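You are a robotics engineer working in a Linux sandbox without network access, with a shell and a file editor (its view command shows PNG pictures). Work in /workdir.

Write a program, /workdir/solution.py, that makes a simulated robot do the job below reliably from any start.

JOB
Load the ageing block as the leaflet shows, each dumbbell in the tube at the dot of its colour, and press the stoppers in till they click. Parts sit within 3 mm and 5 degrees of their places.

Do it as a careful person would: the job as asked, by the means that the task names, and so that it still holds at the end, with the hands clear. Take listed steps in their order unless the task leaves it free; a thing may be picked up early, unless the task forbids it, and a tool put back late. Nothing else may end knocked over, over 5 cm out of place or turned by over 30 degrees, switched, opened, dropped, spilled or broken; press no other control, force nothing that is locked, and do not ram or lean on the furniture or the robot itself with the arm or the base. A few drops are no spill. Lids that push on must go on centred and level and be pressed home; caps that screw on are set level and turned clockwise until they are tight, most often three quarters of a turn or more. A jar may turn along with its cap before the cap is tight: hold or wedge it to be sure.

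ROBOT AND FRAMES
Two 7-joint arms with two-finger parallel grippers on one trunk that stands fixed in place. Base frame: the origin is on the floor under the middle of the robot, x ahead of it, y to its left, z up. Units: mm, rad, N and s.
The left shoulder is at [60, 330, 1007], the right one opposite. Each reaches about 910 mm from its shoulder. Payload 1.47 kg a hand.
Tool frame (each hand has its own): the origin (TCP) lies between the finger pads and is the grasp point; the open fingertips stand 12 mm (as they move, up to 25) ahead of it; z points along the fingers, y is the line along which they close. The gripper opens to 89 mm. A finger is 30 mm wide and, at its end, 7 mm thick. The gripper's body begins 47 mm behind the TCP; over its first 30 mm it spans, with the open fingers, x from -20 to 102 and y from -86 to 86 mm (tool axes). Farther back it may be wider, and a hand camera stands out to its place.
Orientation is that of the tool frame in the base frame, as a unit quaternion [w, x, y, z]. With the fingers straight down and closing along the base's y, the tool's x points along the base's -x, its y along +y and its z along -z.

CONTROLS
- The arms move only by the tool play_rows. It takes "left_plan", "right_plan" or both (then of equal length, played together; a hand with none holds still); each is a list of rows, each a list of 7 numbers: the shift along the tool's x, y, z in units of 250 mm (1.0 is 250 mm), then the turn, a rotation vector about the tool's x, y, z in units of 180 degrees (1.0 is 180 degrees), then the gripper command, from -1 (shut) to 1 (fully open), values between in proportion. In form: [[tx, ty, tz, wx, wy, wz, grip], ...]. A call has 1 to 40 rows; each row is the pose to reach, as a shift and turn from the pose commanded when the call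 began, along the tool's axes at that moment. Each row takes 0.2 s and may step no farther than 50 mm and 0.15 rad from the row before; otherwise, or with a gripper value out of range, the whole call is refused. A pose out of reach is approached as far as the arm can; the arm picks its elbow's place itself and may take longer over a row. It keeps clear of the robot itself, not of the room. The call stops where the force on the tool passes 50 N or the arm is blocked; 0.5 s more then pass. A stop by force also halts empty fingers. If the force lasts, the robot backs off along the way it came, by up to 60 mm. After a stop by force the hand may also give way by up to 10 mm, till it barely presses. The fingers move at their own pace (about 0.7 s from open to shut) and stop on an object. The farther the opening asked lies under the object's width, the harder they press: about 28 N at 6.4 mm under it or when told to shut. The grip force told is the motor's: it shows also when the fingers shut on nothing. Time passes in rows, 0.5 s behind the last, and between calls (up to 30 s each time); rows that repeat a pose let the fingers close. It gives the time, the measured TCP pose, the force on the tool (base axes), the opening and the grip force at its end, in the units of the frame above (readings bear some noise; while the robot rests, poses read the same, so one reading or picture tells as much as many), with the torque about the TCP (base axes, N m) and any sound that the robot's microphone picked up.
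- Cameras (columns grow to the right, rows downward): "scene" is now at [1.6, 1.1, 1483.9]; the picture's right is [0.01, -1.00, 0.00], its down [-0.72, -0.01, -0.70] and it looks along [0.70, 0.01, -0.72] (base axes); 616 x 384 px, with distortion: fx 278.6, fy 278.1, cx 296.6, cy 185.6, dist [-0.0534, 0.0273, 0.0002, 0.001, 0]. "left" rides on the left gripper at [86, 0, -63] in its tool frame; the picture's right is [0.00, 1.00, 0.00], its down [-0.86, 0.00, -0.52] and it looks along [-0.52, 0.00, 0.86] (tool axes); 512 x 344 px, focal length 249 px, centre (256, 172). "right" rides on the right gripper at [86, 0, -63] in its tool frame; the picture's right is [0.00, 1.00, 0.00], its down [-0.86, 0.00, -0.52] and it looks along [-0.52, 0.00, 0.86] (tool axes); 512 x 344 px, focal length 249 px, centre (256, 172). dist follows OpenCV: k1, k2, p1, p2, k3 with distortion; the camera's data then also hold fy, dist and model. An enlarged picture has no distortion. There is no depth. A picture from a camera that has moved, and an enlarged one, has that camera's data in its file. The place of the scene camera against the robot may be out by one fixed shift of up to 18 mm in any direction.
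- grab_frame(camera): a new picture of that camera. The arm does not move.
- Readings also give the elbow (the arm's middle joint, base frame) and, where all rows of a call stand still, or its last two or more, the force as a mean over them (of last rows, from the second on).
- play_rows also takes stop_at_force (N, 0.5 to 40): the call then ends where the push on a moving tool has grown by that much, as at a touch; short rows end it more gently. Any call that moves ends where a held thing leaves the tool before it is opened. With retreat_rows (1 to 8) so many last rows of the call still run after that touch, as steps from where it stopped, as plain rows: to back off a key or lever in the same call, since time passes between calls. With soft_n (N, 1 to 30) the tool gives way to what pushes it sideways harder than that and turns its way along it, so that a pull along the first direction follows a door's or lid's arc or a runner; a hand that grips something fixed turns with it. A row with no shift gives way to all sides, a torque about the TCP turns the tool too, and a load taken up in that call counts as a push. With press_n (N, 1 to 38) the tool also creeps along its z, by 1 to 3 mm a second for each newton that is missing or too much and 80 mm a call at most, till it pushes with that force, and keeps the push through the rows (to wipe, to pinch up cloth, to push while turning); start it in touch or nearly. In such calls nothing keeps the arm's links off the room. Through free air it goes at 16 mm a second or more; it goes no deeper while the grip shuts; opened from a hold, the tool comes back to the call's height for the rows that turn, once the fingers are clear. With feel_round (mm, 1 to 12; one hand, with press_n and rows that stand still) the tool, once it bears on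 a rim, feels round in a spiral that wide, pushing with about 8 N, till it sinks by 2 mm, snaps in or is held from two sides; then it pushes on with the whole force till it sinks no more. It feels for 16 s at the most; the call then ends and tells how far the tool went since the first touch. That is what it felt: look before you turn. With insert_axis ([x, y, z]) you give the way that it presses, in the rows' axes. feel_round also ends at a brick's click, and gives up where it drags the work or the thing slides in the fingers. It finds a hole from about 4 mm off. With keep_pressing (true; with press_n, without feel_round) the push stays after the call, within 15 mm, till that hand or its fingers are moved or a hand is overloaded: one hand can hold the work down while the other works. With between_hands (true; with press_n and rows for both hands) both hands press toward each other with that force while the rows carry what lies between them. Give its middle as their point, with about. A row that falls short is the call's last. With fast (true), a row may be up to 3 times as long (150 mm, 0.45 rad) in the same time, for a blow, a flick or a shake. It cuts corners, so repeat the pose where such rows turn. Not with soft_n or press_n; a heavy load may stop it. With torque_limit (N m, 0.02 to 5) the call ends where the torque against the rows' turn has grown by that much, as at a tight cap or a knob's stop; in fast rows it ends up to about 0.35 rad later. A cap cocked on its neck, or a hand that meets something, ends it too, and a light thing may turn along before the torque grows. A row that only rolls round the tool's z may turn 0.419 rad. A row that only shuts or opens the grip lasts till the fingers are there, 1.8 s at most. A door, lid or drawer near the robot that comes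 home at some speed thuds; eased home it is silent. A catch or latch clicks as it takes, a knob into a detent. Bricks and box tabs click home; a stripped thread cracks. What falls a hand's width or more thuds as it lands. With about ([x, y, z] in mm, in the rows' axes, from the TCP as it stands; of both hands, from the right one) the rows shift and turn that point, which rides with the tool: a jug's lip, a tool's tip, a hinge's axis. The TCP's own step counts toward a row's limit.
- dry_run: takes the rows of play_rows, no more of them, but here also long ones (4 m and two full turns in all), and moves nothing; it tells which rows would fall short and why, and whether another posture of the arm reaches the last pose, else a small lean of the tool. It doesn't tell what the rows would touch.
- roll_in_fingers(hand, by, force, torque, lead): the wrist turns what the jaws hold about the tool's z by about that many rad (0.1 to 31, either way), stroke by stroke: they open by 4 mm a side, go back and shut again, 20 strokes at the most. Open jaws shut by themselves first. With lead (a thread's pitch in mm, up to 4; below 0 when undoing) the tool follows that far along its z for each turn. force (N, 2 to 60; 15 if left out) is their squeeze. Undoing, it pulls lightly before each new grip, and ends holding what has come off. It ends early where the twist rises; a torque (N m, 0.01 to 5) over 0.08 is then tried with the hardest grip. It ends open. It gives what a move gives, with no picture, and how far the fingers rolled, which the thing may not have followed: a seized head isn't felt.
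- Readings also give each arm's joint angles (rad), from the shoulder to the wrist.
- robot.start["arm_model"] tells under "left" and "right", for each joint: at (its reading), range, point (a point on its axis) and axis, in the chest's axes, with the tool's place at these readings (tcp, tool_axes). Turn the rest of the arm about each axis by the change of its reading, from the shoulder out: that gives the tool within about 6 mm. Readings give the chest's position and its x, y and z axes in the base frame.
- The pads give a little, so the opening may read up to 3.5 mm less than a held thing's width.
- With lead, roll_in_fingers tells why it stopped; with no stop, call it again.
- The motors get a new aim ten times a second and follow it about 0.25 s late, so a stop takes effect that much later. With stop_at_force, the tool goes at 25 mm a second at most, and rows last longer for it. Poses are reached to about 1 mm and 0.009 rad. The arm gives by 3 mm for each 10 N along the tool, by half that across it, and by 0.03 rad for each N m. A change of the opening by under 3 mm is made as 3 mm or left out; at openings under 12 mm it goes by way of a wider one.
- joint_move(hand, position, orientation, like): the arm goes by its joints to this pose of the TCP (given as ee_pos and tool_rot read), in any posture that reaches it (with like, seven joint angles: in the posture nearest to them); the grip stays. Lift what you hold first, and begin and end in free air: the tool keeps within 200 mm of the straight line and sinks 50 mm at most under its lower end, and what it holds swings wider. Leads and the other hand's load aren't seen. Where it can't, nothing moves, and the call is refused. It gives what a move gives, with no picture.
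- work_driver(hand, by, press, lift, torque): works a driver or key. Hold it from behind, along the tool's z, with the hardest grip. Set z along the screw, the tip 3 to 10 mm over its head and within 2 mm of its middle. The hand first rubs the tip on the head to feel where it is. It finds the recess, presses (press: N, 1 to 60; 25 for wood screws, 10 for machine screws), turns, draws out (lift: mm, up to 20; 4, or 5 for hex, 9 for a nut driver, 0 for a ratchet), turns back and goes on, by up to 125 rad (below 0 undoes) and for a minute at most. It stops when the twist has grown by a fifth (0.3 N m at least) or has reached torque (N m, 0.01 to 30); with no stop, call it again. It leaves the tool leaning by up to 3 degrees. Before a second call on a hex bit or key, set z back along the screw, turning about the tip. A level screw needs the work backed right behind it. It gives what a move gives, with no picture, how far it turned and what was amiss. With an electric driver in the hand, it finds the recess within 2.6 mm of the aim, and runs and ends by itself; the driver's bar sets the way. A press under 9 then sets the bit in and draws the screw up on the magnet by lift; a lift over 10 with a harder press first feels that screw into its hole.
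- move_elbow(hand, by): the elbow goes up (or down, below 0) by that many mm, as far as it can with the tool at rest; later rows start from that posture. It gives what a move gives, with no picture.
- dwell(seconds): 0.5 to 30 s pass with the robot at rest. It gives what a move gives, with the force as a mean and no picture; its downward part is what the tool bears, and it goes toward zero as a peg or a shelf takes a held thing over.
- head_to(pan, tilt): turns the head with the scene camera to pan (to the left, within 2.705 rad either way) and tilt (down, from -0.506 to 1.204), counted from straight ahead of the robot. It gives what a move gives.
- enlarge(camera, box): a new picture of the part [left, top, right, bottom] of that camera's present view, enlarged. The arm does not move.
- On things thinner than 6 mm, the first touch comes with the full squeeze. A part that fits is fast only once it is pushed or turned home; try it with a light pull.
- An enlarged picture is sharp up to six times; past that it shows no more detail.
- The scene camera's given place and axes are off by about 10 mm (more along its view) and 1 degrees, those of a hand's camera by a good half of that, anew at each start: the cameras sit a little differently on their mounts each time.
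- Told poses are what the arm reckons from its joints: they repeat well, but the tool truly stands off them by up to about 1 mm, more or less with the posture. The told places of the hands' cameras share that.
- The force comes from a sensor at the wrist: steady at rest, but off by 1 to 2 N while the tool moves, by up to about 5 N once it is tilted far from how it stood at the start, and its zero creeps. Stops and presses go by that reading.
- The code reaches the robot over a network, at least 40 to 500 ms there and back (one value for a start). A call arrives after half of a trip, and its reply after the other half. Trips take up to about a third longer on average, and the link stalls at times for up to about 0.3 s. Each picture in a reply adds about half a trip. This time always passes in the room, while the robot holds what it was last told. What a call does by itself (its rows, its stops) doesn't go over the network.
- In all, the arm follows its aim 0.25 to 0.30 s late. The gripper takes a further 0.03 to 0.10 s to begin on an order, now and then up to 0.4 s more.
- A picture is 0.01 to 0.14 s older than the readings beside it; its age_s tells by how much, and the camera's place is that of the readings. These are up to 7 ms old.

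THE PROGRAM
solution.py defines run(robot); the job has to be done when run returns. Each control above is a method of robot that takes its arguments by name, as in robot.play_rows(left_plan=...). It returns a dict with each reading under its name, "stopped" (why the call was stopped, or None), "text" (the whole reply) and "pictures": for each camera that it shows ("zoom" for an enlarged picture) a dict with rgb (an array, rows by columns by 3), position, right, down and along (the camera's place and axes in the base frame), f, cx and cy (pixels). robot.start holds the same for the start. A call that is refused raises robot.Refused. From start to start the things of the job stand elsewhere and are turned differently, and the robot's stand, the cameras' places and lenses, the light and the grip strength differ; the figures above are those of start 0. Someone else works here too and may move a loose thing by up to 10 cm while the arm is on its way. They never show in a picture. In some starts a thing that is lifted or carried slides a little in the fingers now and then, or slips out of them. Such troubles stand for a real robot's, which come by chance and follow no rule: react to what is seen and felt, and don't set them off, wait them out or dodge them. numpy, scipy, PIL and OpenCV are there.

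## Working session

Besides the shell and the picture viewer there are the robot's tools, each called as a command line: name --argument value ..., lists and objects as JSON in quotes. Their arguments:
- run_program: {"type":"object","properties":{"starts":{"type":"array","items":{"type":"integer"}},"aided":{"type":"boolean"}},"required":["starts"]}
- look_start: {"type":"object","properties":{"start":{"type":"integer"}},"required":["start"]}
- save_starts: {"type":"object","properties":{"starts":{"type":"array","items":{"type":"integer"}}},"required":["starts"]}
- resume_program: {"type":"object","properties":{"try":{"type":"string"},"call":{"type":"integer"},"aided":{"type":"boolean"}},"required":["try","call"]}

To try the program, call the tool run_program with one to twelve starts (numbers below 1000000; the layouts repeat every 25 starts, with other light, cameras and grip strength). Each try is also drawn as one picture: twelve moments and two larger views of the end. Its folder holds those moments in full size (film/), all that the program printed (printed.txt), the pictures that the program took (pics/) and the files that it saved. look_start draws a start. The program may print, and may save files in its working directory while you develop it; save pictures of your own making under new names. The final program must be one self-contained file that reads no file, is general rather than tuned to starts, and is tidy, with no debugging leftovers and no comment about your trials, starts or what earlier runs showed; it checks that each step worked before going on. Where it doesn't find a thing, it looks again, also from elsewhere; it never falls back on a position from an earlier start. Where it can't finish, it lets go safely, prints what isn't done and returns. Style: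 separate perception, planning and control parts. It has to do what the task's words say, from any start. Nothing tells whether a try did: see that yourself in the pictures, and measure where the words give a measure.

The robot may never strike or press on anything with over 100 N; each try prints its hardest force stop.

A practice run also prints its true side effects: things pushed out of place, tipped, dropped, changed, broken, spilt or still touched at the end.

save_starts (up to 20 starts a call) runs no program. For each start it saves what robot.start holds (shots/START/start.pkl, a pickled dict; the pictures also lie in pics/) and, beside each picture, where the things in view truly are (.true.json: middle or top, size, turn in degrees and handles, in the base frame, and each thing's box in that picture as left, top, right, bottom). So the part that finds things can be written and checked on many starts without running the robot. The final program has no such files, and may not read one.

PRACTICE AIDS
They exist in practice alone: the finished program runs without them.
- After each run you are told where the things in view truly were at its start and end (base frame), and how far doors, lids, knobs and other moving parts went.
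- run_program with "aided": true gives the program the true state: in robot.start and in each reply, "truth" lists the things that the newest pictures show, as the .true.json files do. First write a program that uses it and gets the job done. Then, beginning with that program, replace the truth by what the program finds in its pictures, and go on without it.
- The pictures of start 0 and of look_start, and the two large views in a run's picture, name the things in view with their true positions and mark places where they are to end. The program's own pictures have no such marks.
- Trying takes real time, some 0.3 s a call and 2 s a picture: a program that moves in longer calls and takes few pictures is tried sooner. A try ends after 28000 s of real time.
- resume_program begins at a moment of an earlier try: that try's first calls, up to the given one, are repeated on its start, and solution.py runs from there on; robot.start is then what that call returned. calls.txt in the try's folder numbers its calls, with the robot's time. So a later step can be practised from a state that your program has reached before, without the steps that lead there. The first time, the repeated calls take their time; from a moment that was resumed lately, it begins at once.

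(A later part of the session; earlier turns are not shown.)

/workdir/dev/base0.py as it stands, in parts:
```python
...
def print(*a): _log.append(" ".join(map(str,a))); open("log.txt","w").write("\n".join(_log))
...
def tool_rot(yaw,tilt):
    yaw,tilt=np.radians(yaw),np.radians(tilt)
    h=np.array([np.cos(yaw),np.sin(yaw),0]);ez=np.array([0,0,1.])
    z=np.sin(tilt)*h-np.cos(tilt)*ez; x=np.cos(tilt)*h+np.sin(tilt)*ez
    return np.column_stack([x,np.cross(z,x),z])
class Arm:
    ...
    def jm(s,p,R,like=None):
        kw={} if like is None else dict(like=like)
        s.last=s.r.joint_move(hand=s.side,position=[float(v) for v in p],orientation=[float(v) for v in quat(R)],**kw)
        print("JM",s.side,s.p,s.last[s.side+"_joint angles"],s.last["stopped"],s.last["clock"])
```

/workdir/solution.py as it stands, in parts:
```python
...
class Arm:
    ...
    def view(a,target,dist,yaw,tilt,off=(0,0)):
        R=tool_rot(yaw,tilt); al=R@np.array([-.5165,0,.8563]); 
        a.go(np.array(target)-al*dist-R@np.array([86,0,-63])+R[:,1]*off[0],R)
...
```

View /workdir/pics/s.png

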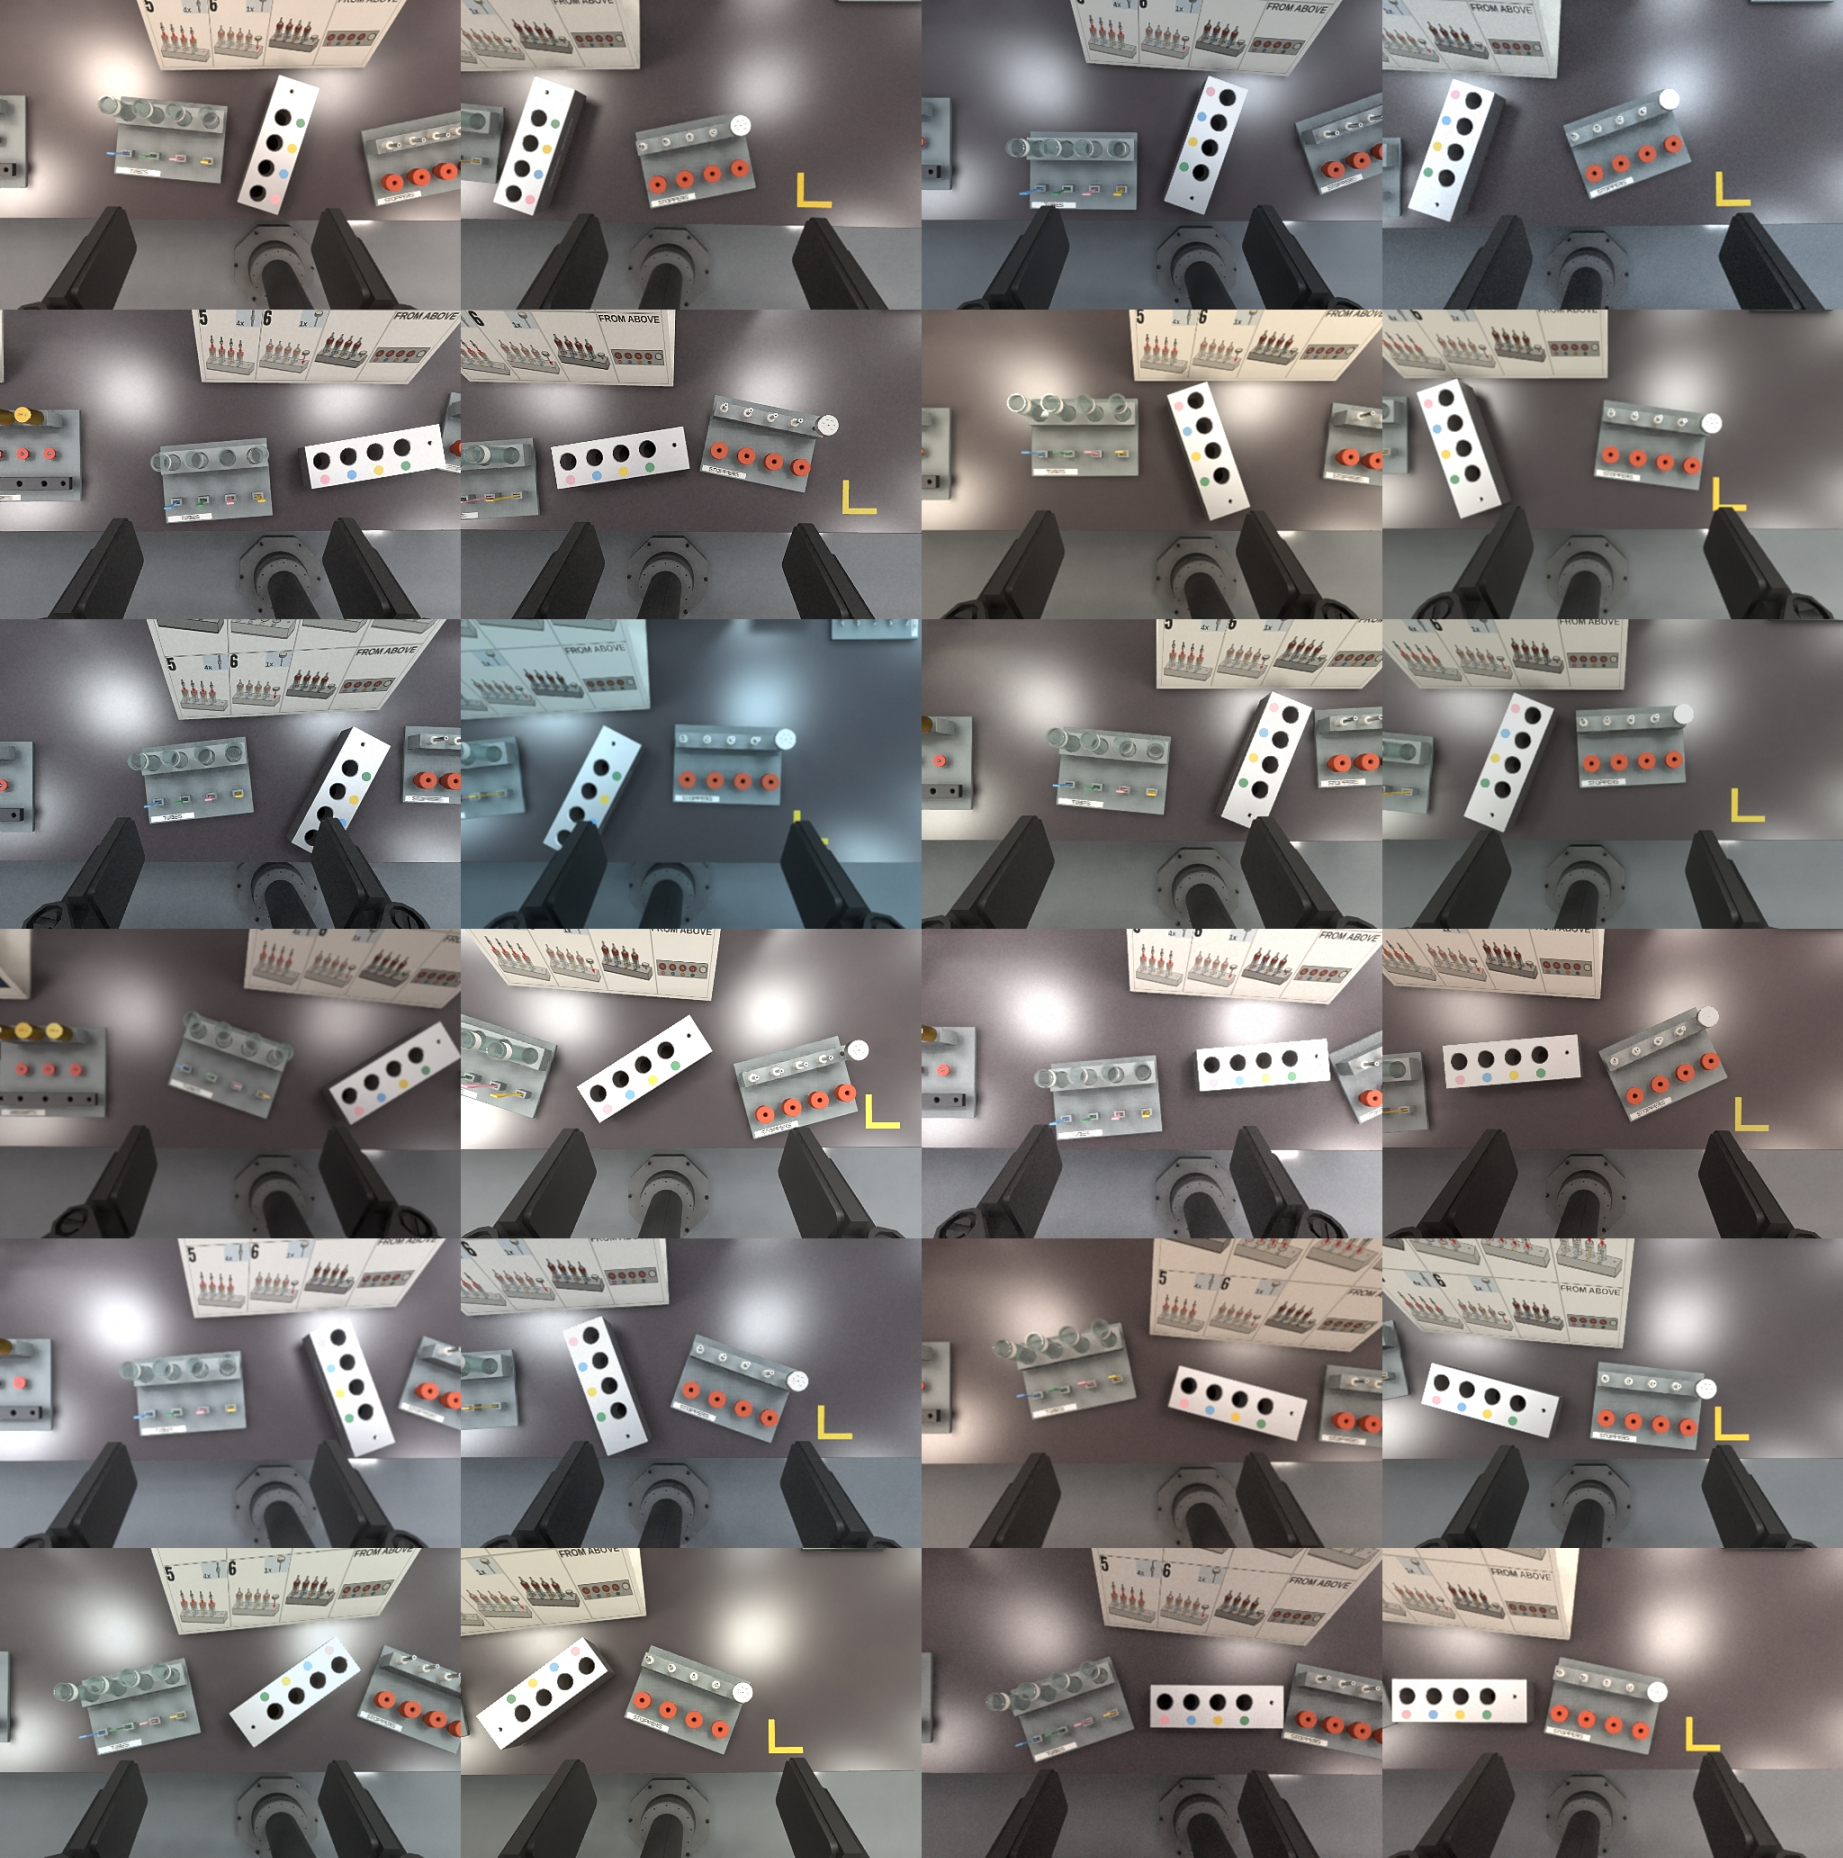

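```bash
cd /workdir; cat > dev/p0.py <<'E'
import numpy as np, cv2
from scipy import ndimage
from scipy.optimize import least_squares
from scipy.spatial.transform import Rotation
UP=np.array([0.,0.,1.])
def rot(v): return Rotation.from_rotvec(v).as_matrix()
def rot_z(a): return rot([0,0,a])
class View:
    def __init__(s,pic,corr=np.zeros(6)):
        s.rgb=np.asarray(pic['rgb'],np.float32)
        s.told_p=np.array(pic['position'],float)
        u,_,vt=np.linalg.svd(np.column_stack([pic['right'],pic['down'],pic['along']]))
        s.told_R=u@vt
        s.f=float(pic['f']);s.c=np.array([pic['cx'],pic['cy']],float)-PIX
        s.correct(corr)
    def correct(s,corr):
        s.p=s.told_p+s.told_R@corr[:3]; s.R=s.told_R@rot(corr[3:])
    def project(s,X):
        c=(X-s.p)@s.R
        return c[...,:2]/np.maximum(c[...,2:],1.)*s.f+s.c
    def rays(s,uv):
        xy=(uv-s.c)/s.f
        return np.concatenate([xy,np.ones_like(xy[...,:1])],-1)@s.R.T
    def on_plane(s,uv,z):
        d=s.rays(uv); return s.p+d*((z-s.p[2])/d[...,2])[...,None]
    def inside(s,uv,m=1):
        h,w=s.rgb.shape[:2]
        return (uv[...,0]>m)&(uv[...,0]<w-1-m)&(uv[...,1]>m)&(uv[...,1]<h-1-m)
    def sample(s,uv,img=None):
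        img=s.rgb if img is None else img
        return cv2.remap(img,uv[...,0].astype('f4'),uv[...,1].astype('f4'),cv2.INTER_LINEAR,borderMode=cv2.BORDER_REPLICATE)
    def ortho(s,z,xs,ys):
        X=np.stack(np.broadcast_arrays(xs[:,None],ys[None,:],z),-1)
        uv=s.project(X); return s.sample(uv),s.inside(uv)
PIX=0.5
def circle(c,r,n=32):
    a=np.arange(n)*2*np.pi/n; N=np.column_stack([np.cos(a),np.sin(a),0*a])
    return np.asarray(c)+r*N,N
def find_edges(view,X,N,reach,weights=None):
    uv=view.project(X); 
    T=np.cross(UP,N); t=view.project(X+T*.5)-uv; t/=np.linalg.norm(t,axis=1,keepdims=True)+1e-9
    n=np.column_stack([t[:,1],-t[:,0]]); d=view.project(X+N*.5)-uv; n*=np.sign((n*d).sum(1))[:,None]
    k=np.arange(-reach-3,reach+3.01,.5)
    prof=np.mean([view.sample(uv[:,None]+n[:,None]*k[None,:,None]+t[:,None]*j) for j in (-1,0,1)],0)
    g=ndimage.gaussian_filter1d(prof,2.,axis=1,order=1,mode='nearest')*2
    g=np.linalg.norm(g,axis=2) if weights is None else g@np.asarray(weights)
    w=np.exp(-.5*(k/reach)**2)*(abs(k)<=reach)
    peak=(g>=np.roll(g,1,1))&(g>np.roll(g,-1,1))
    i=np.clip(np.argmax(g*w*peak,1),1,len(k)-2); r=np.arange(len(X))
    a,b,c=g[r,i-1],g[r,i],g[r,i+1]
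    off=k[i]+.25*(a-c)/np.minimum(a-2*b+c,-1e-6)
    ok=peak[r,i]&(abs(k[i])<=reach)&view.inside(uv,reach+2)
    return uv+n*off[:,None],n,np.where(ok,b,0.)
HOLES=np.array([[-100,8,0],[-50,8,0],[0,8,0],[50,8,0.]])
DOTS=HOLES+[0,-34,0]
def disc(r,step,r0=-1):
    n=int(np.ceil(r/step)); a=np.hypot(*np.mgrid[-n:n+1,-n:n+1])*step
    k=((a<=r)&(a>r0)).astype('f4'); return k/k.sum()
def find_block(view):
    st=2.5; xs=np.arange(380,950,st); ys=np.arange(-600,700,st)
    im,ok=view.ortho(880.,xs,ys); g=im.mean(2)
    a=cv2.filter2D(g,-1,disc(12,st)); b=cv2.filter2D(g,-1,disc(23,st,18))
    sd=np.sqrt(np.maximum(cv2.filter2D(g*g,-1,disc(23,st,18))-b*b,0))
    h=np.clip((b-a-sd)/(b+a+10),0,1)*ok
    pk=np.argwhere((h==ndimage.maximum_filter(h,9))&(h>.15))
    best=(0,None)
    for i in pk:
        for yaw in np.radians(np.arange(0,360,2)):
            R=rot_z(yaw); c=np.array([xs[i[0]],ys[i[1]],880.])-R@HOLES[2]
            P=c+HOLES@R.T; ij=np.round((P[:,:2]-[xs[0],ys[0]])/st).astype(int)
            if (ij<0).any() or (ij>=h.shape).any(): continue
            s=h[ij[:,0],ij[:,1]].sum()
            if s<1: continue
            Q=c+np.array([[85,8,0],[110,-20,0],[85,-20,0],[110,28,0],[-75,-26,0],[-25,-26,0],[25,-26,0]])@R.T
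            v=view.sample(view.project(Q)[None])[0].mean(1)
            s+=min(v.min()/b[i[0],i[1]],1)*2
            if s>best[0]: best=(s,np.array([c[0],c[1],yaw]))
    return best
def block_model():
    X=[];N=[];K=[]
    for k,c in enumerate(DOTS):
        x,n=circle(c,9,24);X.append(x);N.append(n);K+=[k]*24
    for n,h,l in (((1,0),125,40),((-1,0),125,40),((0,1),40,125),((0,-1),40,125)):
        t=np.arange(-l+5,l-4,5.); n3=np.array([*n,0.]); X.append(n3*h+np.cross(UP,n3)*t[:,None]);N.append(np.tile(n3,(len(t),1)));K+=[4]*len(t)
    return np.vstack(X),np.vstack(N),np.array(K)
BX,BN,BK=block_model()
def place(pose,X,z=880.): return X@rot_z(pose[2]).T+[pose[0],pose[1],z]
def block_edges(view,pose,reach):
    X=place(pose,BX);N=BN@rot_z(pose[2]).T
    uv,n,s=find_edges(view,X,N,reach)
    o=BK==4
    uv[o],n[o],s[o]=find_edges(view,X[o],N[o],reach,[-.58]*3)
    ok=s>3
    return uv[ok],n[ok],ok
def fit_block(view,pose):
    q=np.array([*pose,0,0,880])
    for reach in (7,4,2.5):
        uv,n,ok=block_edges(view,q,reach)
        def res(q): return np.r_[((view.project(place(q,BX[ok]+BN[ok]*np.where(BK[ok]==4,q[3],q[4])[:,None],q[5]))-uv)*n).sum(1),q[3],q[4]]
        s=least_squares(res,q,loss='cauchy',f_scale=reach/6,x_scale=[1,1,.01,1,1,1]);q=s.x
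    return q,np.mean(abs(s.fun)<.6)*ok.mean()
def calibrate(views,poses,sig=(.25,.0007),zs=0.3):
    for v in views: v.correct(np.zeros(6))
    obs=[]
    for v,p in zip(views,poses):
        q,good=fit_block(v,p)
        v2=View.__new__(View);v2.__dict__=dict(v.__dict__);v2.p=v.p+[0,0,880-q[5]]
        obs.append(block_edges(v2,q,3))
    n=len(views)
    def res(x):
        out=[x[:3]/5*.3,x[3:6]/.01*.3,[(x[9]-880)/zs*.3]]
        for k,(v,(uv,nn,ok)) in enumerate(zip(views,obs)):
            e=x[12+6*k:18+6*k]
            v.correct(x[:6]+e)
            out.append(((v.project(place(x[6:9],BX[ok]+BN[ok]*np.where(BK[ok]==4,x[10],x[11])[:,None],x[9]))-uv)*nn).sum(1))
            out.append(np.r_[e[:3]/sig[0],e[3:]/sig[1]]*.3)
        return np.concatenate(out)
    x=np.r_[np.zeros(6),poses[0],880,0,0,np.zeros(6*n)]
    sc=np.r_[1,1,1,.005,.005,.005,1,1,.01,1,1,1,np.tile([1,1,1,.005,.005,.005],n)]
    s=least_squares(res,x,loss='soft_l1',f_scale=1,x_scale=sc)
    s=least_squares(res,s.x,loss='cauchy',f_scale=.5,x_scale=sc)
    return s.x,s.fun
E
cat > dev/t_cal.py <<'E'
import sys,pickle,glob,time
sys.path.insert(0,'dev')
from p0 import *
np.set_printoptions(precision=2,suppress=True,linewidth=200)
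C={}
for f in sorted(glob.glob('runs/00[67]*/data.pkl')):
    o=pickle.load(open(f,'rb'))
    T=[t for x in o for t in x['truth'] if t['name']=='ageing block'][0]
    for side in ('left','right'):
        t0=time.time()
        vs=[View(x['pic']) for x in o if x['side']==side]
        M=[]
        for x,v in zip([x for x in o if x['side']==side],vs):
            q=x['last'][side+'_tool_rot'];R=Rotation.from_quat([*q[1:],q[0]]).as_matrix()
            M.append(R.T@(v.p-x['last'][side+'_ee_pos']))
        fb=[find_block(v) for v in vs]
        x,r=calibrate(vs[1:],[b[1] for b in fb[1:]])
        C[f,side]=x[:6]
        e=x[12:].reshape(-1,6)
        print(f[9:16],side[0],'sc',min(round(float(b[0]),1) for b in fb),'mount',np.mean(M,0),'t',x[:3],'r',np.degrees(x[3:6]),'err',x[6:8]-T['centre'][:2],round((np.degrees(x[8])-T['yaw']+180)%360-180,2),x[9:12],'med',round(np.median(abs(r)),2),'e',e[:,:3].std().round(2),(e[:,3:].std()*1e3).round(2),round(time.time()-t0,1))
pickle.dump(C,open('dev/cal.pkl','wb'))
E
python3 dev/t_cal.py
```

```text
start0/ l sc 4.1 mount [ 85.89   0.28 -63.42] t [ 2.46  4.04 -0.03] r [0.87 0.19 1.74] err [ 1.48 -0.32] -1.69 [879.96  -0.11  -0.13] med 0.17 e 1.55 6.39 1.0
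start0/ r sc 4.1 mount [ 85.88  -0.01 -64.31] t [-6.63  0.39  5.59] r [1.01 0.15 1.53] err [ 0.69 -0.59] -1.9 [880.     0.    -0.15] med 0.17 e 0.42 1.06 1.1
start1/ l sc 4.1 mount [ 85.81   0.53 -63.16] t [-2.36 -1.4  -1.15] r [-0.38  0.18  0.26] err [-2.17 -0.15] -0.29 [879.96  -0.17  -0.09] med 0.13 e 0.1 0.31 0.9
start1/ r sc 3.6 mount [ 86.03   0.65 -64.09] t [-2.47 -1.04  5.81] r [ 0.52 -0.82  0.12] err [-1.58 -1.29] 0.1 [880.08   0.02  -0.16] med 0.2 e 1.0 4.26 1.1
start10 l sc 4.3 mount [ 86.     0.81 -62.97] t [-2.76  1.55  2.32] r [0.58 0.12 1.28] err [ 0.57 -2.3 ] -0.8 [880.    -0.21  -0.1 ] med 0.18 e 0.49 0.93 1.1
start10 r sc 4.2 mount [ 86.13   1.21 -64.48] t [-4.5  -3.21  2.12] r [-0.3   0.69 -1.11] err [-0.53 -3.63] 0.91 [880.1   -0.35  -0.07] med 0.16 e 0.46 0.81 1.1
start11 l sc 3.6 mount [ 85.96  -0.57 -63.02] t [-1.34  0.19 -2.39] r [-0.32  0.88 -0.14] err [-2.45 -0.96] 0.23 [880.04  -0.05  -0.14] med 0.16 e 1695.49 48.73 2.3
start11 r sc 3.6 mount [ 86.83  -0.95 -63.85] t [-4.64 -0.94 -2.87] r [-1.17  0.22  2.75] err [-2.84  1.99] -2.82 [880.08   0.15  -0.2 ] med 0.21 e 0.71 720.2 2.5
start2/ l sc 2.7 mount [ 86.17  -0.55 -63.05] t [ 1.16  7.27 -6.16] r [1.24 0.01 2.24] err [ 1.39 -1.14] -2.05 [879.96  -0.23  -0.09] med 0.15 e 1.64 6.56 1.2
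start2/ r sc 2.4 mount [ 86.82  -0.73 -63.61] t [-2.32  5.58 -0.74] r [0.86 0.25 1.54] err [ 1.52 -1.13] -1.1 [880.04   0.07  -0.23] med 0.18 e 0.7 3.03 1.1
start3/ l sc 3.4 mount [ 86.25  -0.79 -62.79] t [1.29 2.59 5.42] r [-0.4   0.03  2.39] err [-1.15  2.07] -2.67 [879.88  -0.03  -0.11] med 0.2 e 0.52 1.19 1.1
start3/ r sc 3.6 mount [ 87.38  -1.12 -63.67] t [ 9.99 -5.17 -0.47] r [-0.91 -0.48 -0.36] err [-1.29  2.06] 0.09 [880.07   0.08  -0.15] med 0.23 e 655.83 1.08 2.0
start4/ l sc 3.7 mount [ 85.66  -0.28 -63.42] t [-4.54  6.91 -9.71] r [1.3  0.09 0.01] err [-0.32 -1.54] -0.3 [880.01   0.03  -0.25] med 0.2 e 1.56 6.35 1.2
start4/ r sc 4.2 mount [ 85.88  -0.62 -64.24] t [-0.63  5.57  4.83] r [0.13 0.54 1.27] err [-0.99 -0.71] -0.77 [880.16  -0.19  -0.1 ] med 0.18 e 0.41 0.71 1.3
start5/ l sc 3.0 mount [ 85.94  -0.51 -63.09] t [ 0.54  4.1  -5.07] r [ 0.48  0.68 -1.02] err [ 0.7  -1.14] 0.89 [879.99  -0.3   -0.15] med 0.12 e 0.41 1.6 1.3
start5/ r sc 3.7 mount [ 86.52  -0.93 -63.8 ] t [-2.55  2.02  3.64] r [-0.38  1.3  -1.29] err [-0.51 -1.09] 1.03 [880.1   -0.28  -0.1 ] med 0.15 e 12.07 3.52 1.3
start6/ l sc 3.5 mount [ 85.71   0.09 -63.34] t [-0.33 -0.49 -2.9 ] r [-0.19  1.2   0.02] err [-2.58 -0.88] 0.33 [879.88   0.13  -0.23] med 0.27 e 2450.14 185.47 2.4
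start6/ r sc 4.2 mount [ 85.89  -0.23 -64.17] t [-0.07 -0.11  1.96] r [-0.57 -0.24  0.68] err [-2.72 -1.04] -0.67 [880.12  -0.14  -0.13] med 0.12 e 0.13 0.59 1.1
start7/ l sc 4.5 mount [ 86.54   0.36 -62.87] t [-1.89 -1.58 -1.5 ] r [0.69 0.88 0.4 ] err [-0.53 -1.93] -0.56 [879.83   0.    -0.19] med 0.18 e 0.36 0.97 1.0
start7/ r sc 3.6 mount [ 87.19   1.1  -63.56] t [-5.7  -4.04 -0.35] r [-0.99  1.09 -2.67] err [ 0.58 -2.76] 2.33 [879.97  -0.13  -0.14] med 0.23 e 2642.2 742.26 2.4
start8/ l sc 3.3 mount [ 85.64   0.24 -63.26] t [ 1.49 -6.81 -3.91] r [-0.41 -0.94  2.66] err [-1.53  3.06] -2.79 [879.87  -0.03  -0.14] med 0.17 e 455.73 5.16 2.1
start8/ r sc 3.9 mount [ 85.81   0.27 -64.66] t [ 4.81 -1.16  2.64] r [ 0.23 -0.71  1.38] err [-2.78 -0.09] -1.14 [880.1   -0.29  -0.13] med 0.09 e 0.16 0.49 0.9
start9/ l sc 4.2 mount [ 86.42  -0.67 -63.03] t [-3.82 -5.71 -4.46] r [0.85 0.72 0.42] err [ 0.47 -1.25] -0.85 [880.01  -0.1   -0.15] med 0.18 e 0.45 0.34 1.1
start9/ r sc 3.7 mount [ 87.24  -0.79 -63.5 ] t [ 1.72 -1.57  1.54] r [-0.95  0.53 -0.99] err [-0.76 -1.85] 0.76 [879.96  -0.05  -0.17] med 0.2 e 12.09 722.64 2.0
```

```bash
cd /workdir; cat > dev/t_geo.py <<'E'
import sys,pickle,glob,time
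sys.path.insert(0,'dev')
from p0 import *
import p0
np.set_printoptions(precision=2,suppress=True,linewidth=200)
out=[];ims=[]
for f in sorted(glob.glob('runs/00[67]*/data.pkl')):
    o=pickle.load(open(f,'rb'))
    T=[t for x in o for t in x['truth'] if t['name']=='ageing block'][0]
    for k,x in enumerate(o):
        v=View(x['pic']);s,b=find_block(v)
        e=np.r_[b[:2]-T['centre'][:2],(np.degrees(b[2])-T['yaw']+180)%360-180]
        if abs(e).max()>15: print(f,k,round(s,1),e); continue
        if k%7!=3: continue
        q,g=fit_block(v,b)
        v.p=v.p+[0,0,880-q[5]]
        uv,n,ok=block_edges(v,q,4)
        # homography from outline
        o4=BK[ok]==4
        def loc(h):
            v.correct(h); return (v.on_plane(uv,880)-[q[0],q[1],880])@rot_z(q[2])
        def res(h): return ((loc(h[:6])-BX[ok])*BN[ok]).sum(1)[o4]
        h=least_squares(res,np.zeros(6),loss='cauchy',f_scale=.2).x
        L=loc(h); cs=[]
        for j in range(4):
            P=L[BK[ok]==j][:,:2]
            if len(P)<20: cs+=[np.nan]*3; continue
            cs+=list(least_squares(lambda c:np.hypot(*(P-c[:2]).T)-c[2],[*DOTS[j,:2],9],loss='cauchy',f_scale=.2).x)
        out.append(cs)
        if len(ims)<3:
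            xs,ys=np.meshgrid(np.arange(-135,135,.2),np.arange(45,-45,-.2))
            im=v.sample(v.project(place(q,np.stack([xs,ys,0*xs],-1)))).astype('u1')
            for c,r in [(h_,17) for h_ in HOLES]+[(d,9) for d in DOTS]+[((100,8),4.5)]:
                cv2.circle(im,(int((c[0]+135)*5),int((45-c[1])*5)),int(r*5),(0,255,0),1)
            ims.append(im[...,::-1])
print(np.nanmedian(out,0),np.nanstd(out,0))
cv2.imwrite('pics/s.png',np.vstack(ims[:2]))
E
python3 dev/t_geo.py
```

```text
runs/007_start11/data.pkl 4 3.6 [ 51.47   1.39 179.  ]
runs/007_start11/data.pkl 13 3.6 [ 53.97   3.89 179.  ]
runs/007_start2/data.pkl 0 2.7 [ 48.5  -20.43  -2.  ]
runs/007_start2/data.pkl 7 2.4 [ 46.24 -28.06   0.  ]
runs/007_start3/data.pkl 0 3.4 [ 46.47 -18.39   4.  ]
runs/007_start3/data.pkl 11 3.6 [ 33.25 -25.81 178.  ]
runs/007_start5/data.pkl 11 3.7 [-2.42 52.39  3.  ]
runs/007_start6/data.pkl 3 3.7 [  52.74    4.98 -180.  ]
runs/007_start6/data.pkl 4 3.5 [  50.5     5.08 -178.  ]
runs/007_start7/data.pkl 10 3.6 [ 30.69  39.29 179.  ]
runs/007_start7/data.pkl 11 3.7 [ 30.69  39.29 179.  ]
runs/007_start8/data.pkl 4 3.3 [  10.53  -47.2  -180.  ]
runs/007_start9/data.pkl 11 3.7 [  16.5   52.5 -180. ]
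[-98.25 -26.16   9.01 -48.1  -26.11   8.92   2.11 -26.11   8.83  52.25 -26.09   8.84] [0.25 0.11 0.1  0.32 0.13 0.08 0.36 0.12 0.09 0.38 0.14 0.11]
```

View /workdir/pics/s.png

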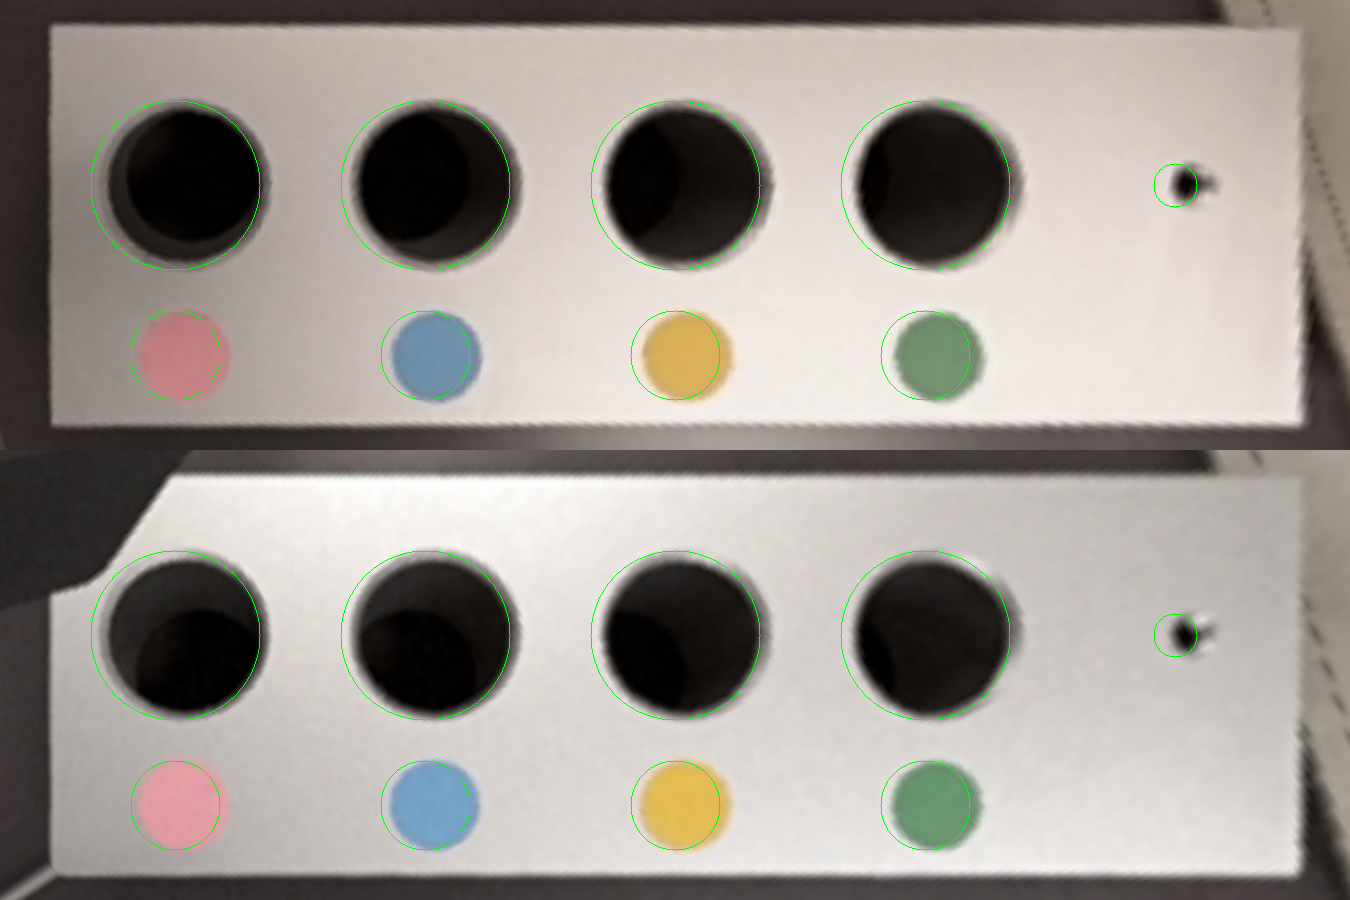

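```bash
cd /workdir; cat dev/base0.py > solution.py; cat >> solution.py <<'E'
def run(robot):
    np.set_printoptions(precision=1,suppress=True,linewidth=200)
    a=Arm(robot,'left')
    P=np.array([640,200,1100.]);R=tool_rot(0,25)
    a.jm(P,R,[0,-0.3,0,1.3,0,1.0,0])
    def rel(d,n=1,hold=1,**kw):
        nonlocal P
        d=np.array(d,float);l=R.T@d
        rows=[[*(l*k/n/250),0,0,0,1] for k in list(range(1,n+1))+[n]*hold]
        a.last=robot.play_rows(left_plan=[[float(v) for v in r] for r in rows],**kw);P=P+d
        print(d,n,hold,list(kw),'err',a.p-P,Rot.from_matrix(a.R@R.T).as_rotvec()*1e3,a.last['clock'],a.last['left_contact_force'],np.round(a.last['left_joint angles'],2).tolist())
    rel([0,0,0]);rel([0,0,0],1,5);rel([0,0,-40],2);rel([0,0,0]);rel([0,0,-20],4);rel([0.5,0,0]);rel([0.5,0,0]);rel([0.5,0,0]);rel([0,0.5,0]);rel([0,0.5,0]);rel([0,-0.5,0]);rel([0,-0.5,0]);rel([-1,0,0]);rel([-1,0,0])
    for k in range(4): rel([0,0,-8],2,0,stop_at_force=5)
    rel([0,0,40],2);rel([40,0,0],2);rel([0,0,-30],3);rel([0,0,-10],5);rel([0,0,0]);rel([0,-100,30],3);rel([0,0,-10],2);rel([0,0,-10],2);rel([0,0,-10],2)
    r=robot.dwell(seconds=1);print(r['text'])
    r=robot.play_rows(left_plan=[[0,0,0,0,0,0,1]]*5,press_n=5,insert_axis=[float(v) for v in R.T@[0,0,-1]]);print(r['text'],list(r))
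E
```

```text
(no output)
```

run_program --starts '[3]'

```text
start 3: the program ran to its end; ended at 48 s after 30 calls; force stops 0; side effects: none; picture: runs/008_start3/film.png
truly, at the start (base frame, mm): ageing block middle [661.0, 46.0, 855.0], turned 158.0 degrees; ageing tube middle [697.0, 413.0, 888.0], turned -95.0 degrees; small dumbbell middle [608.0, 312.0, 875.0], turned -95.0 degrees; vent pipe middle [736.0, -94.0, 873.0], turned -87.0 degrees; ageing tube middle [692.0, 359.0, 888.0], turned -95.0 degrees; small dumbbell middle [618.0, 420.0, 875.0], turned -95.0 degrees; vent pipe middle [738.0, -138.0, 873.0], turned -87.0 degrees; ageing tube middle [687.0, 305.0, 888.0], turned -95.0 degrees; small dumbbell middle [603.0, 259.0, 875.0], turned -95.0 degrees; vent pipe middle [740.0, -182.0, 873.0], turned -87.0 degrees; ageing tube middle [682.0, 251.0, 888.0], turned -95.0 degrees; small dumbbell middle [613.0, 366.0, 875.0], turned -95.0 degrees; vent pipe middle [743.0, -226.0, 873.0], turned -87.0 degrees; dial thermometer middle [745.0, -271.0, 875.0], turned -87.0 degrees; stopper middle [660.0, -107.0, 851.0], turned -87.0 degrees; stopper middle [663.0, -161.0, 851.0], turned -87.0 degrees
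truly, at the end (base frame, mm): ageing block middle [661.0, 46.0, 855.0], turned 158.0 degrees; ageing tube middle [697.0, 413.0, 888.0], turned -95.0 degrees; small dumbbell middle [608.0, 312.0, 875.0], turned -95.0 degrees; vent pipe middle [736.0, -94.0, 873.0], turned -87.0 degrees; ageing tube middle [692.0, 359.0, 888.0], turned -95.0 degrees; small dumbbell middle [618.0, 420.0, 875.0], turned -95.0 degrees; vent pipe middle [738.0, -138.0, 873.0], turned -87.0 degrees; ageing tube middle [687.0, 305.0, 888.0], turned -95.0 degrees; small dumbbell middle [603.0, 259.0, 875.0], turned -95.0 degrees; vent pipe middle [740.0, -182.0, 873.0], turned -87.0 degrees; ageing tube middle [682.0, 251.0, 888.0], turned -95.0 degrees; small dumbbell middle [613.0, 366.0, 875.0], turned -95.0 degrees; vent pipe middle [743.0, -226.0, 873.0], turned -87.0 degrees; dial thermometer middle [745.0, -271.0, 875.0], turned -87.0 degrees; stopper middle [660.0, -107.0, 851.0], turned -87.0 degrees; stopper middle [663.0, -161.0, 851.0], turned -87.0 degrees
```

```bash
cd /workdir; d=$(ls -d runs/* | tail -1); grep -v '^right_\|^chest' $d/log.txt
```

```text
JM left [ 639.8  200.5 1100.5] [0.218, 0.068, 0.038, 1.731, -0.14, 0.923, 0.316] None 4.0
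[0. 0. 0.] 1 1 [] err [-0.2  0.4  0.4] [ 2.4  0.7 -1.5] 5.3 [0.1, 0.0, -0.5] [0.22, 0.07, 0.04, 1.73, -0.14, 0.92, 0.31]
[0. 0. 0.] 1 5 [] err [-0.2  0.4  0.4] [ 2.4  0.7 -1.5] 7.4 [0.1, 0.0, -0.5] [0.22, 0.07, 0.04, 1.73, -0.14, 0.92, 0.31]
[  0.   0. -40.] 2 1 [] err [0.1 0.1 0.2] [ 2.4  0.7 -1.5] 8.9 [0.1, -0.4, 0.4] [0.22, 0.08, 0.04, 1.83, -0.15, 0.81, 0.33]
[0. 0. 0.] 1 1 [] err [0.  0.  0.3] [ 2.4  0.7 -1.5] 10.2 [0.1, -0.1, 0.3] [0.22, 0.08, 0.04, 1.83, -0.15, 0.81, 0.33]
[  0.   0. -20.] 4 1 [] err [-0.6  0.  -0.4] [ 2.4  0.7 -1.5] 12.1 [-0.3, -0.7, 0.2] [0.22, 0.09, 0.04, 1.88, -0.16, 0.76, 0.34]
[0.5 0.  0. ] 1 1 [] err [ 0.7  0.  -0.1] [ 2.4  0.7 -1.5] 13.4 [-0.1, -0.3, -0.1] [0.22, 0.09, 0.04, 1.87, -0.16, 0.76, 0.34]
[0.5 0.  0. ] 1 1 [] err [0.2 0.  0. ] [ 2.4  0.7 -1.5] 14.7 [0.0, -0.3, 0.0] [0.22, 0.09, 0.04, 1.87, -0.16, 0.76, 0.34]
[0.5 0.  0. ] 1 1 [] err [-0.3  0.   0. ] [ 2.4  0.7 -1.5] 16.0 [0.1, -0.3, 0.1] [0.22, 0.09, 0.04, 1.87, -0.16, 0.76, 0.34]
[0.  0.5 0. ] 1 1 [] err [0.4 0.1 0.1] [ 2.4  0.7 -1.5] 17.4 [0.0, -0.2, -0.2] [0.22, 0.09, 0.03, 1.87, -0.16, 0.76, 0.34]
[0.  0.5 0. ] 1 1 [] err [ 0.3 -0.5  0.1] [ 2.4  0.7 -1.5] 18.7 [0.0, -0.2, 0.0] [0.22, 0.09, 0.03, 1.87, -0.16, 0.76, 0.34]
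[ 0.  -0.5  0. ] 1 1 [] err [0.3 0.  0.1] [ 2.4  0.7 -1.5] 20.0 [0.1, -0.1, -0.1] [0.22, 0.09, 0.03, 1.87, -0.16, 0.76, 0.34]
[ 0.  -0.5  0. ] 1 1 [] err [0.3 0.5 0.1] [ 2.4  0.7 -1.5] 21.3 [0.1, -0.1, 0.0] [0.22, 0.09, 0.03, 1.87, -0.16, 0.76, 0.34]
[-1.  0.  0.] 1 1 [] err [ 0.4 -0.1  0.1] [ 2.4  0.7 -1.5] 22.8 [0.2, 0.1, -0.1] [0.22, 0.09, 0.04, 1.87, -0.16, 0.76, 0.34]
[-1.  0.  0.] 1 1 [] err [0.  0.1 0.1] [ 2.4  0.7 -1.5] 24.0 [0.1, 0.0, -0.1] [0.22, 0.09, 0.04, 1.88, -0.16, 0.76, 0.34]
[ 0.  0. -8.] 2 0 ['stop_at_force'] err [ 0.4  0.1 -0.2] [ 2.4  0.7 -1.5] 25.3 [0.0, -0.3, 0.6] [0.22, 0.09, 0.04, 1.9, -0.16, 0.74, 0.35]
[ 0.  0. -8.] 2 0 ['stop_at_force'] err [ 0.4 -0.3 -0.3] [ 2.4  0.7 -1.5] 26.6 [0.1, -0.2, 0.1] [0.22, 0.1, 0.03, 1.91, -0.17, 0.71, 0.35]
[ 0.  0. -8.] 2 0 ['stop_at_force'] err [ 0.2 -0.3 -0.1] [ 2.4  0.7 -1.5] 27.9 [-0.1, -0.2, -0.1] [0.22, 0.1, 0.03, 1.93, -0.17, 0.69, 0.36]
[ 0.  0. -8.] 2 0 ['stop_at_force'] err [-0.2 -0.1 -0.8] [ 2.4  0.7 -1.5] 29.2 [-0.2, -0.2, 0.2] [0.22, 0.11, 0.03, 1.95, -0.18, 0.67, 0.36]
[ 0.  0. 40.] 2 1 [] err [ 0.1 -0.1 -0.3] [ 2.4  0.7 -1.5] 30.7 [-0.1, -0.3, -0.2] [0.22, 0.08, 0.04, 1.86, -0.16, 0.78, 0.34]
[40.  0.  0.] 2 1 [] err [-0.4 -0.3 -0.4] [3.9 0.7 0.9] 32.2 [-0.1, -0.1, -0.2] [0.21, 0.21, 0.03, 1.7, -0.15, 0.81, 0.31]
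[  0.   0. -30.] 3 1 [] err [0.1 0.1 0.1] [3.9 0.7 0.9] 34.0 [-0.1, -0.6, 0.1] [0.21, 0.23, 0.03, 1.76, -0.16, 0.73, 0.33]
[  0.   0. -10.] 5 1 [] err [ 0.   0.  -0.5] [3.9 0.7 0.9] 36.1 [0.1, -0.1, 0.3] [0.21, 0.24, 0.03, 1.78, -0.16, 0.7, 0.33]
[0. 0. 0.] 1 1 [] err [ 0.1 -0.1 -0.2] [3.9 0.7 0.9] 37.4 [0.2, 0.0, 0.4] [0.21, 0.24, 0.03, 1.78, -0.16, 0.7, 0.33]
[   0. -100.   30.] 3 1 [] err [-0.1 -0.1 -0.2] [ 2.4  0.7 -1.5] 39.1 [0.0, -0.1, 0.4] [0.35, 0.33, 0.06, 1.56, -0.25, 0.87, 0.53]
[  0.   0. -10.] 2 1 [] err [-0.1 -0.4  0.1] [3.9 0.7 0.9] 40.6 [-0.2, 0.1, -0.2] [0.35, 0.34, 0.06, 1.58, -0.25, 0.84, 0.53]
[  0.   0. -10.] 2 1 [] err [ 0.6  0.  -0.7] [3.9 0.7 0.9] 42.1 [-0.4, 0.0, 0.1] [0.35, 0.34, 0.06, 1.6, -0.26, 0.81, 0.54]
[  0.   0. -10.] 2 1 [] err [ 0.4 -0.4 -0.4] [3.9 0.7 0.9] 43.6 [0.2, -0.2, 0.3] [0.35, 0.35, 0.06, 1.62, -0.26, 0.79, 0.55]
clock: 45.5
left_ee_pos: [679.9, 99.6, 1007.8]
left_tool_rot: [-0.002, 0.976, 0.0, 0.216]
left_contact_force: [0.2, -0.2, 0.2]
left_mean force: [0.17, -0.17, 0.15]
left_torque: [0.04, 0.05, 0.02]
left_opening: 88.8
left_finger_force: 0.0
left_joint angles: [0.351, 0.349, 0.056, 1.618, -0.264, 0.789, 0.548]
left_elbow: [199.0, 276.1, 1263.9]
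clock: 47.4
left_ee_pos: [679.7, 100.0, 993.5]
left_tool_rot: [-0.002, 0.976, 0.0, 0.216]
left_contact_force: [0.4, -0.3, 0.0]
left_mean force: [0.22, -0.32, 0.09]
left_torque: [0.06, 0.05, 0.02]
left_opening: 88.8
left_finger_force: 0.0
left_joint angles: [0.353, 0.358, 0.052, 1.646, -0.272, 0.752, 0.559]
left_elbow: [201.2, 274.9, 1263.1]
left joints allow a turn about the tool's z of: [3.84, -2.618]
```

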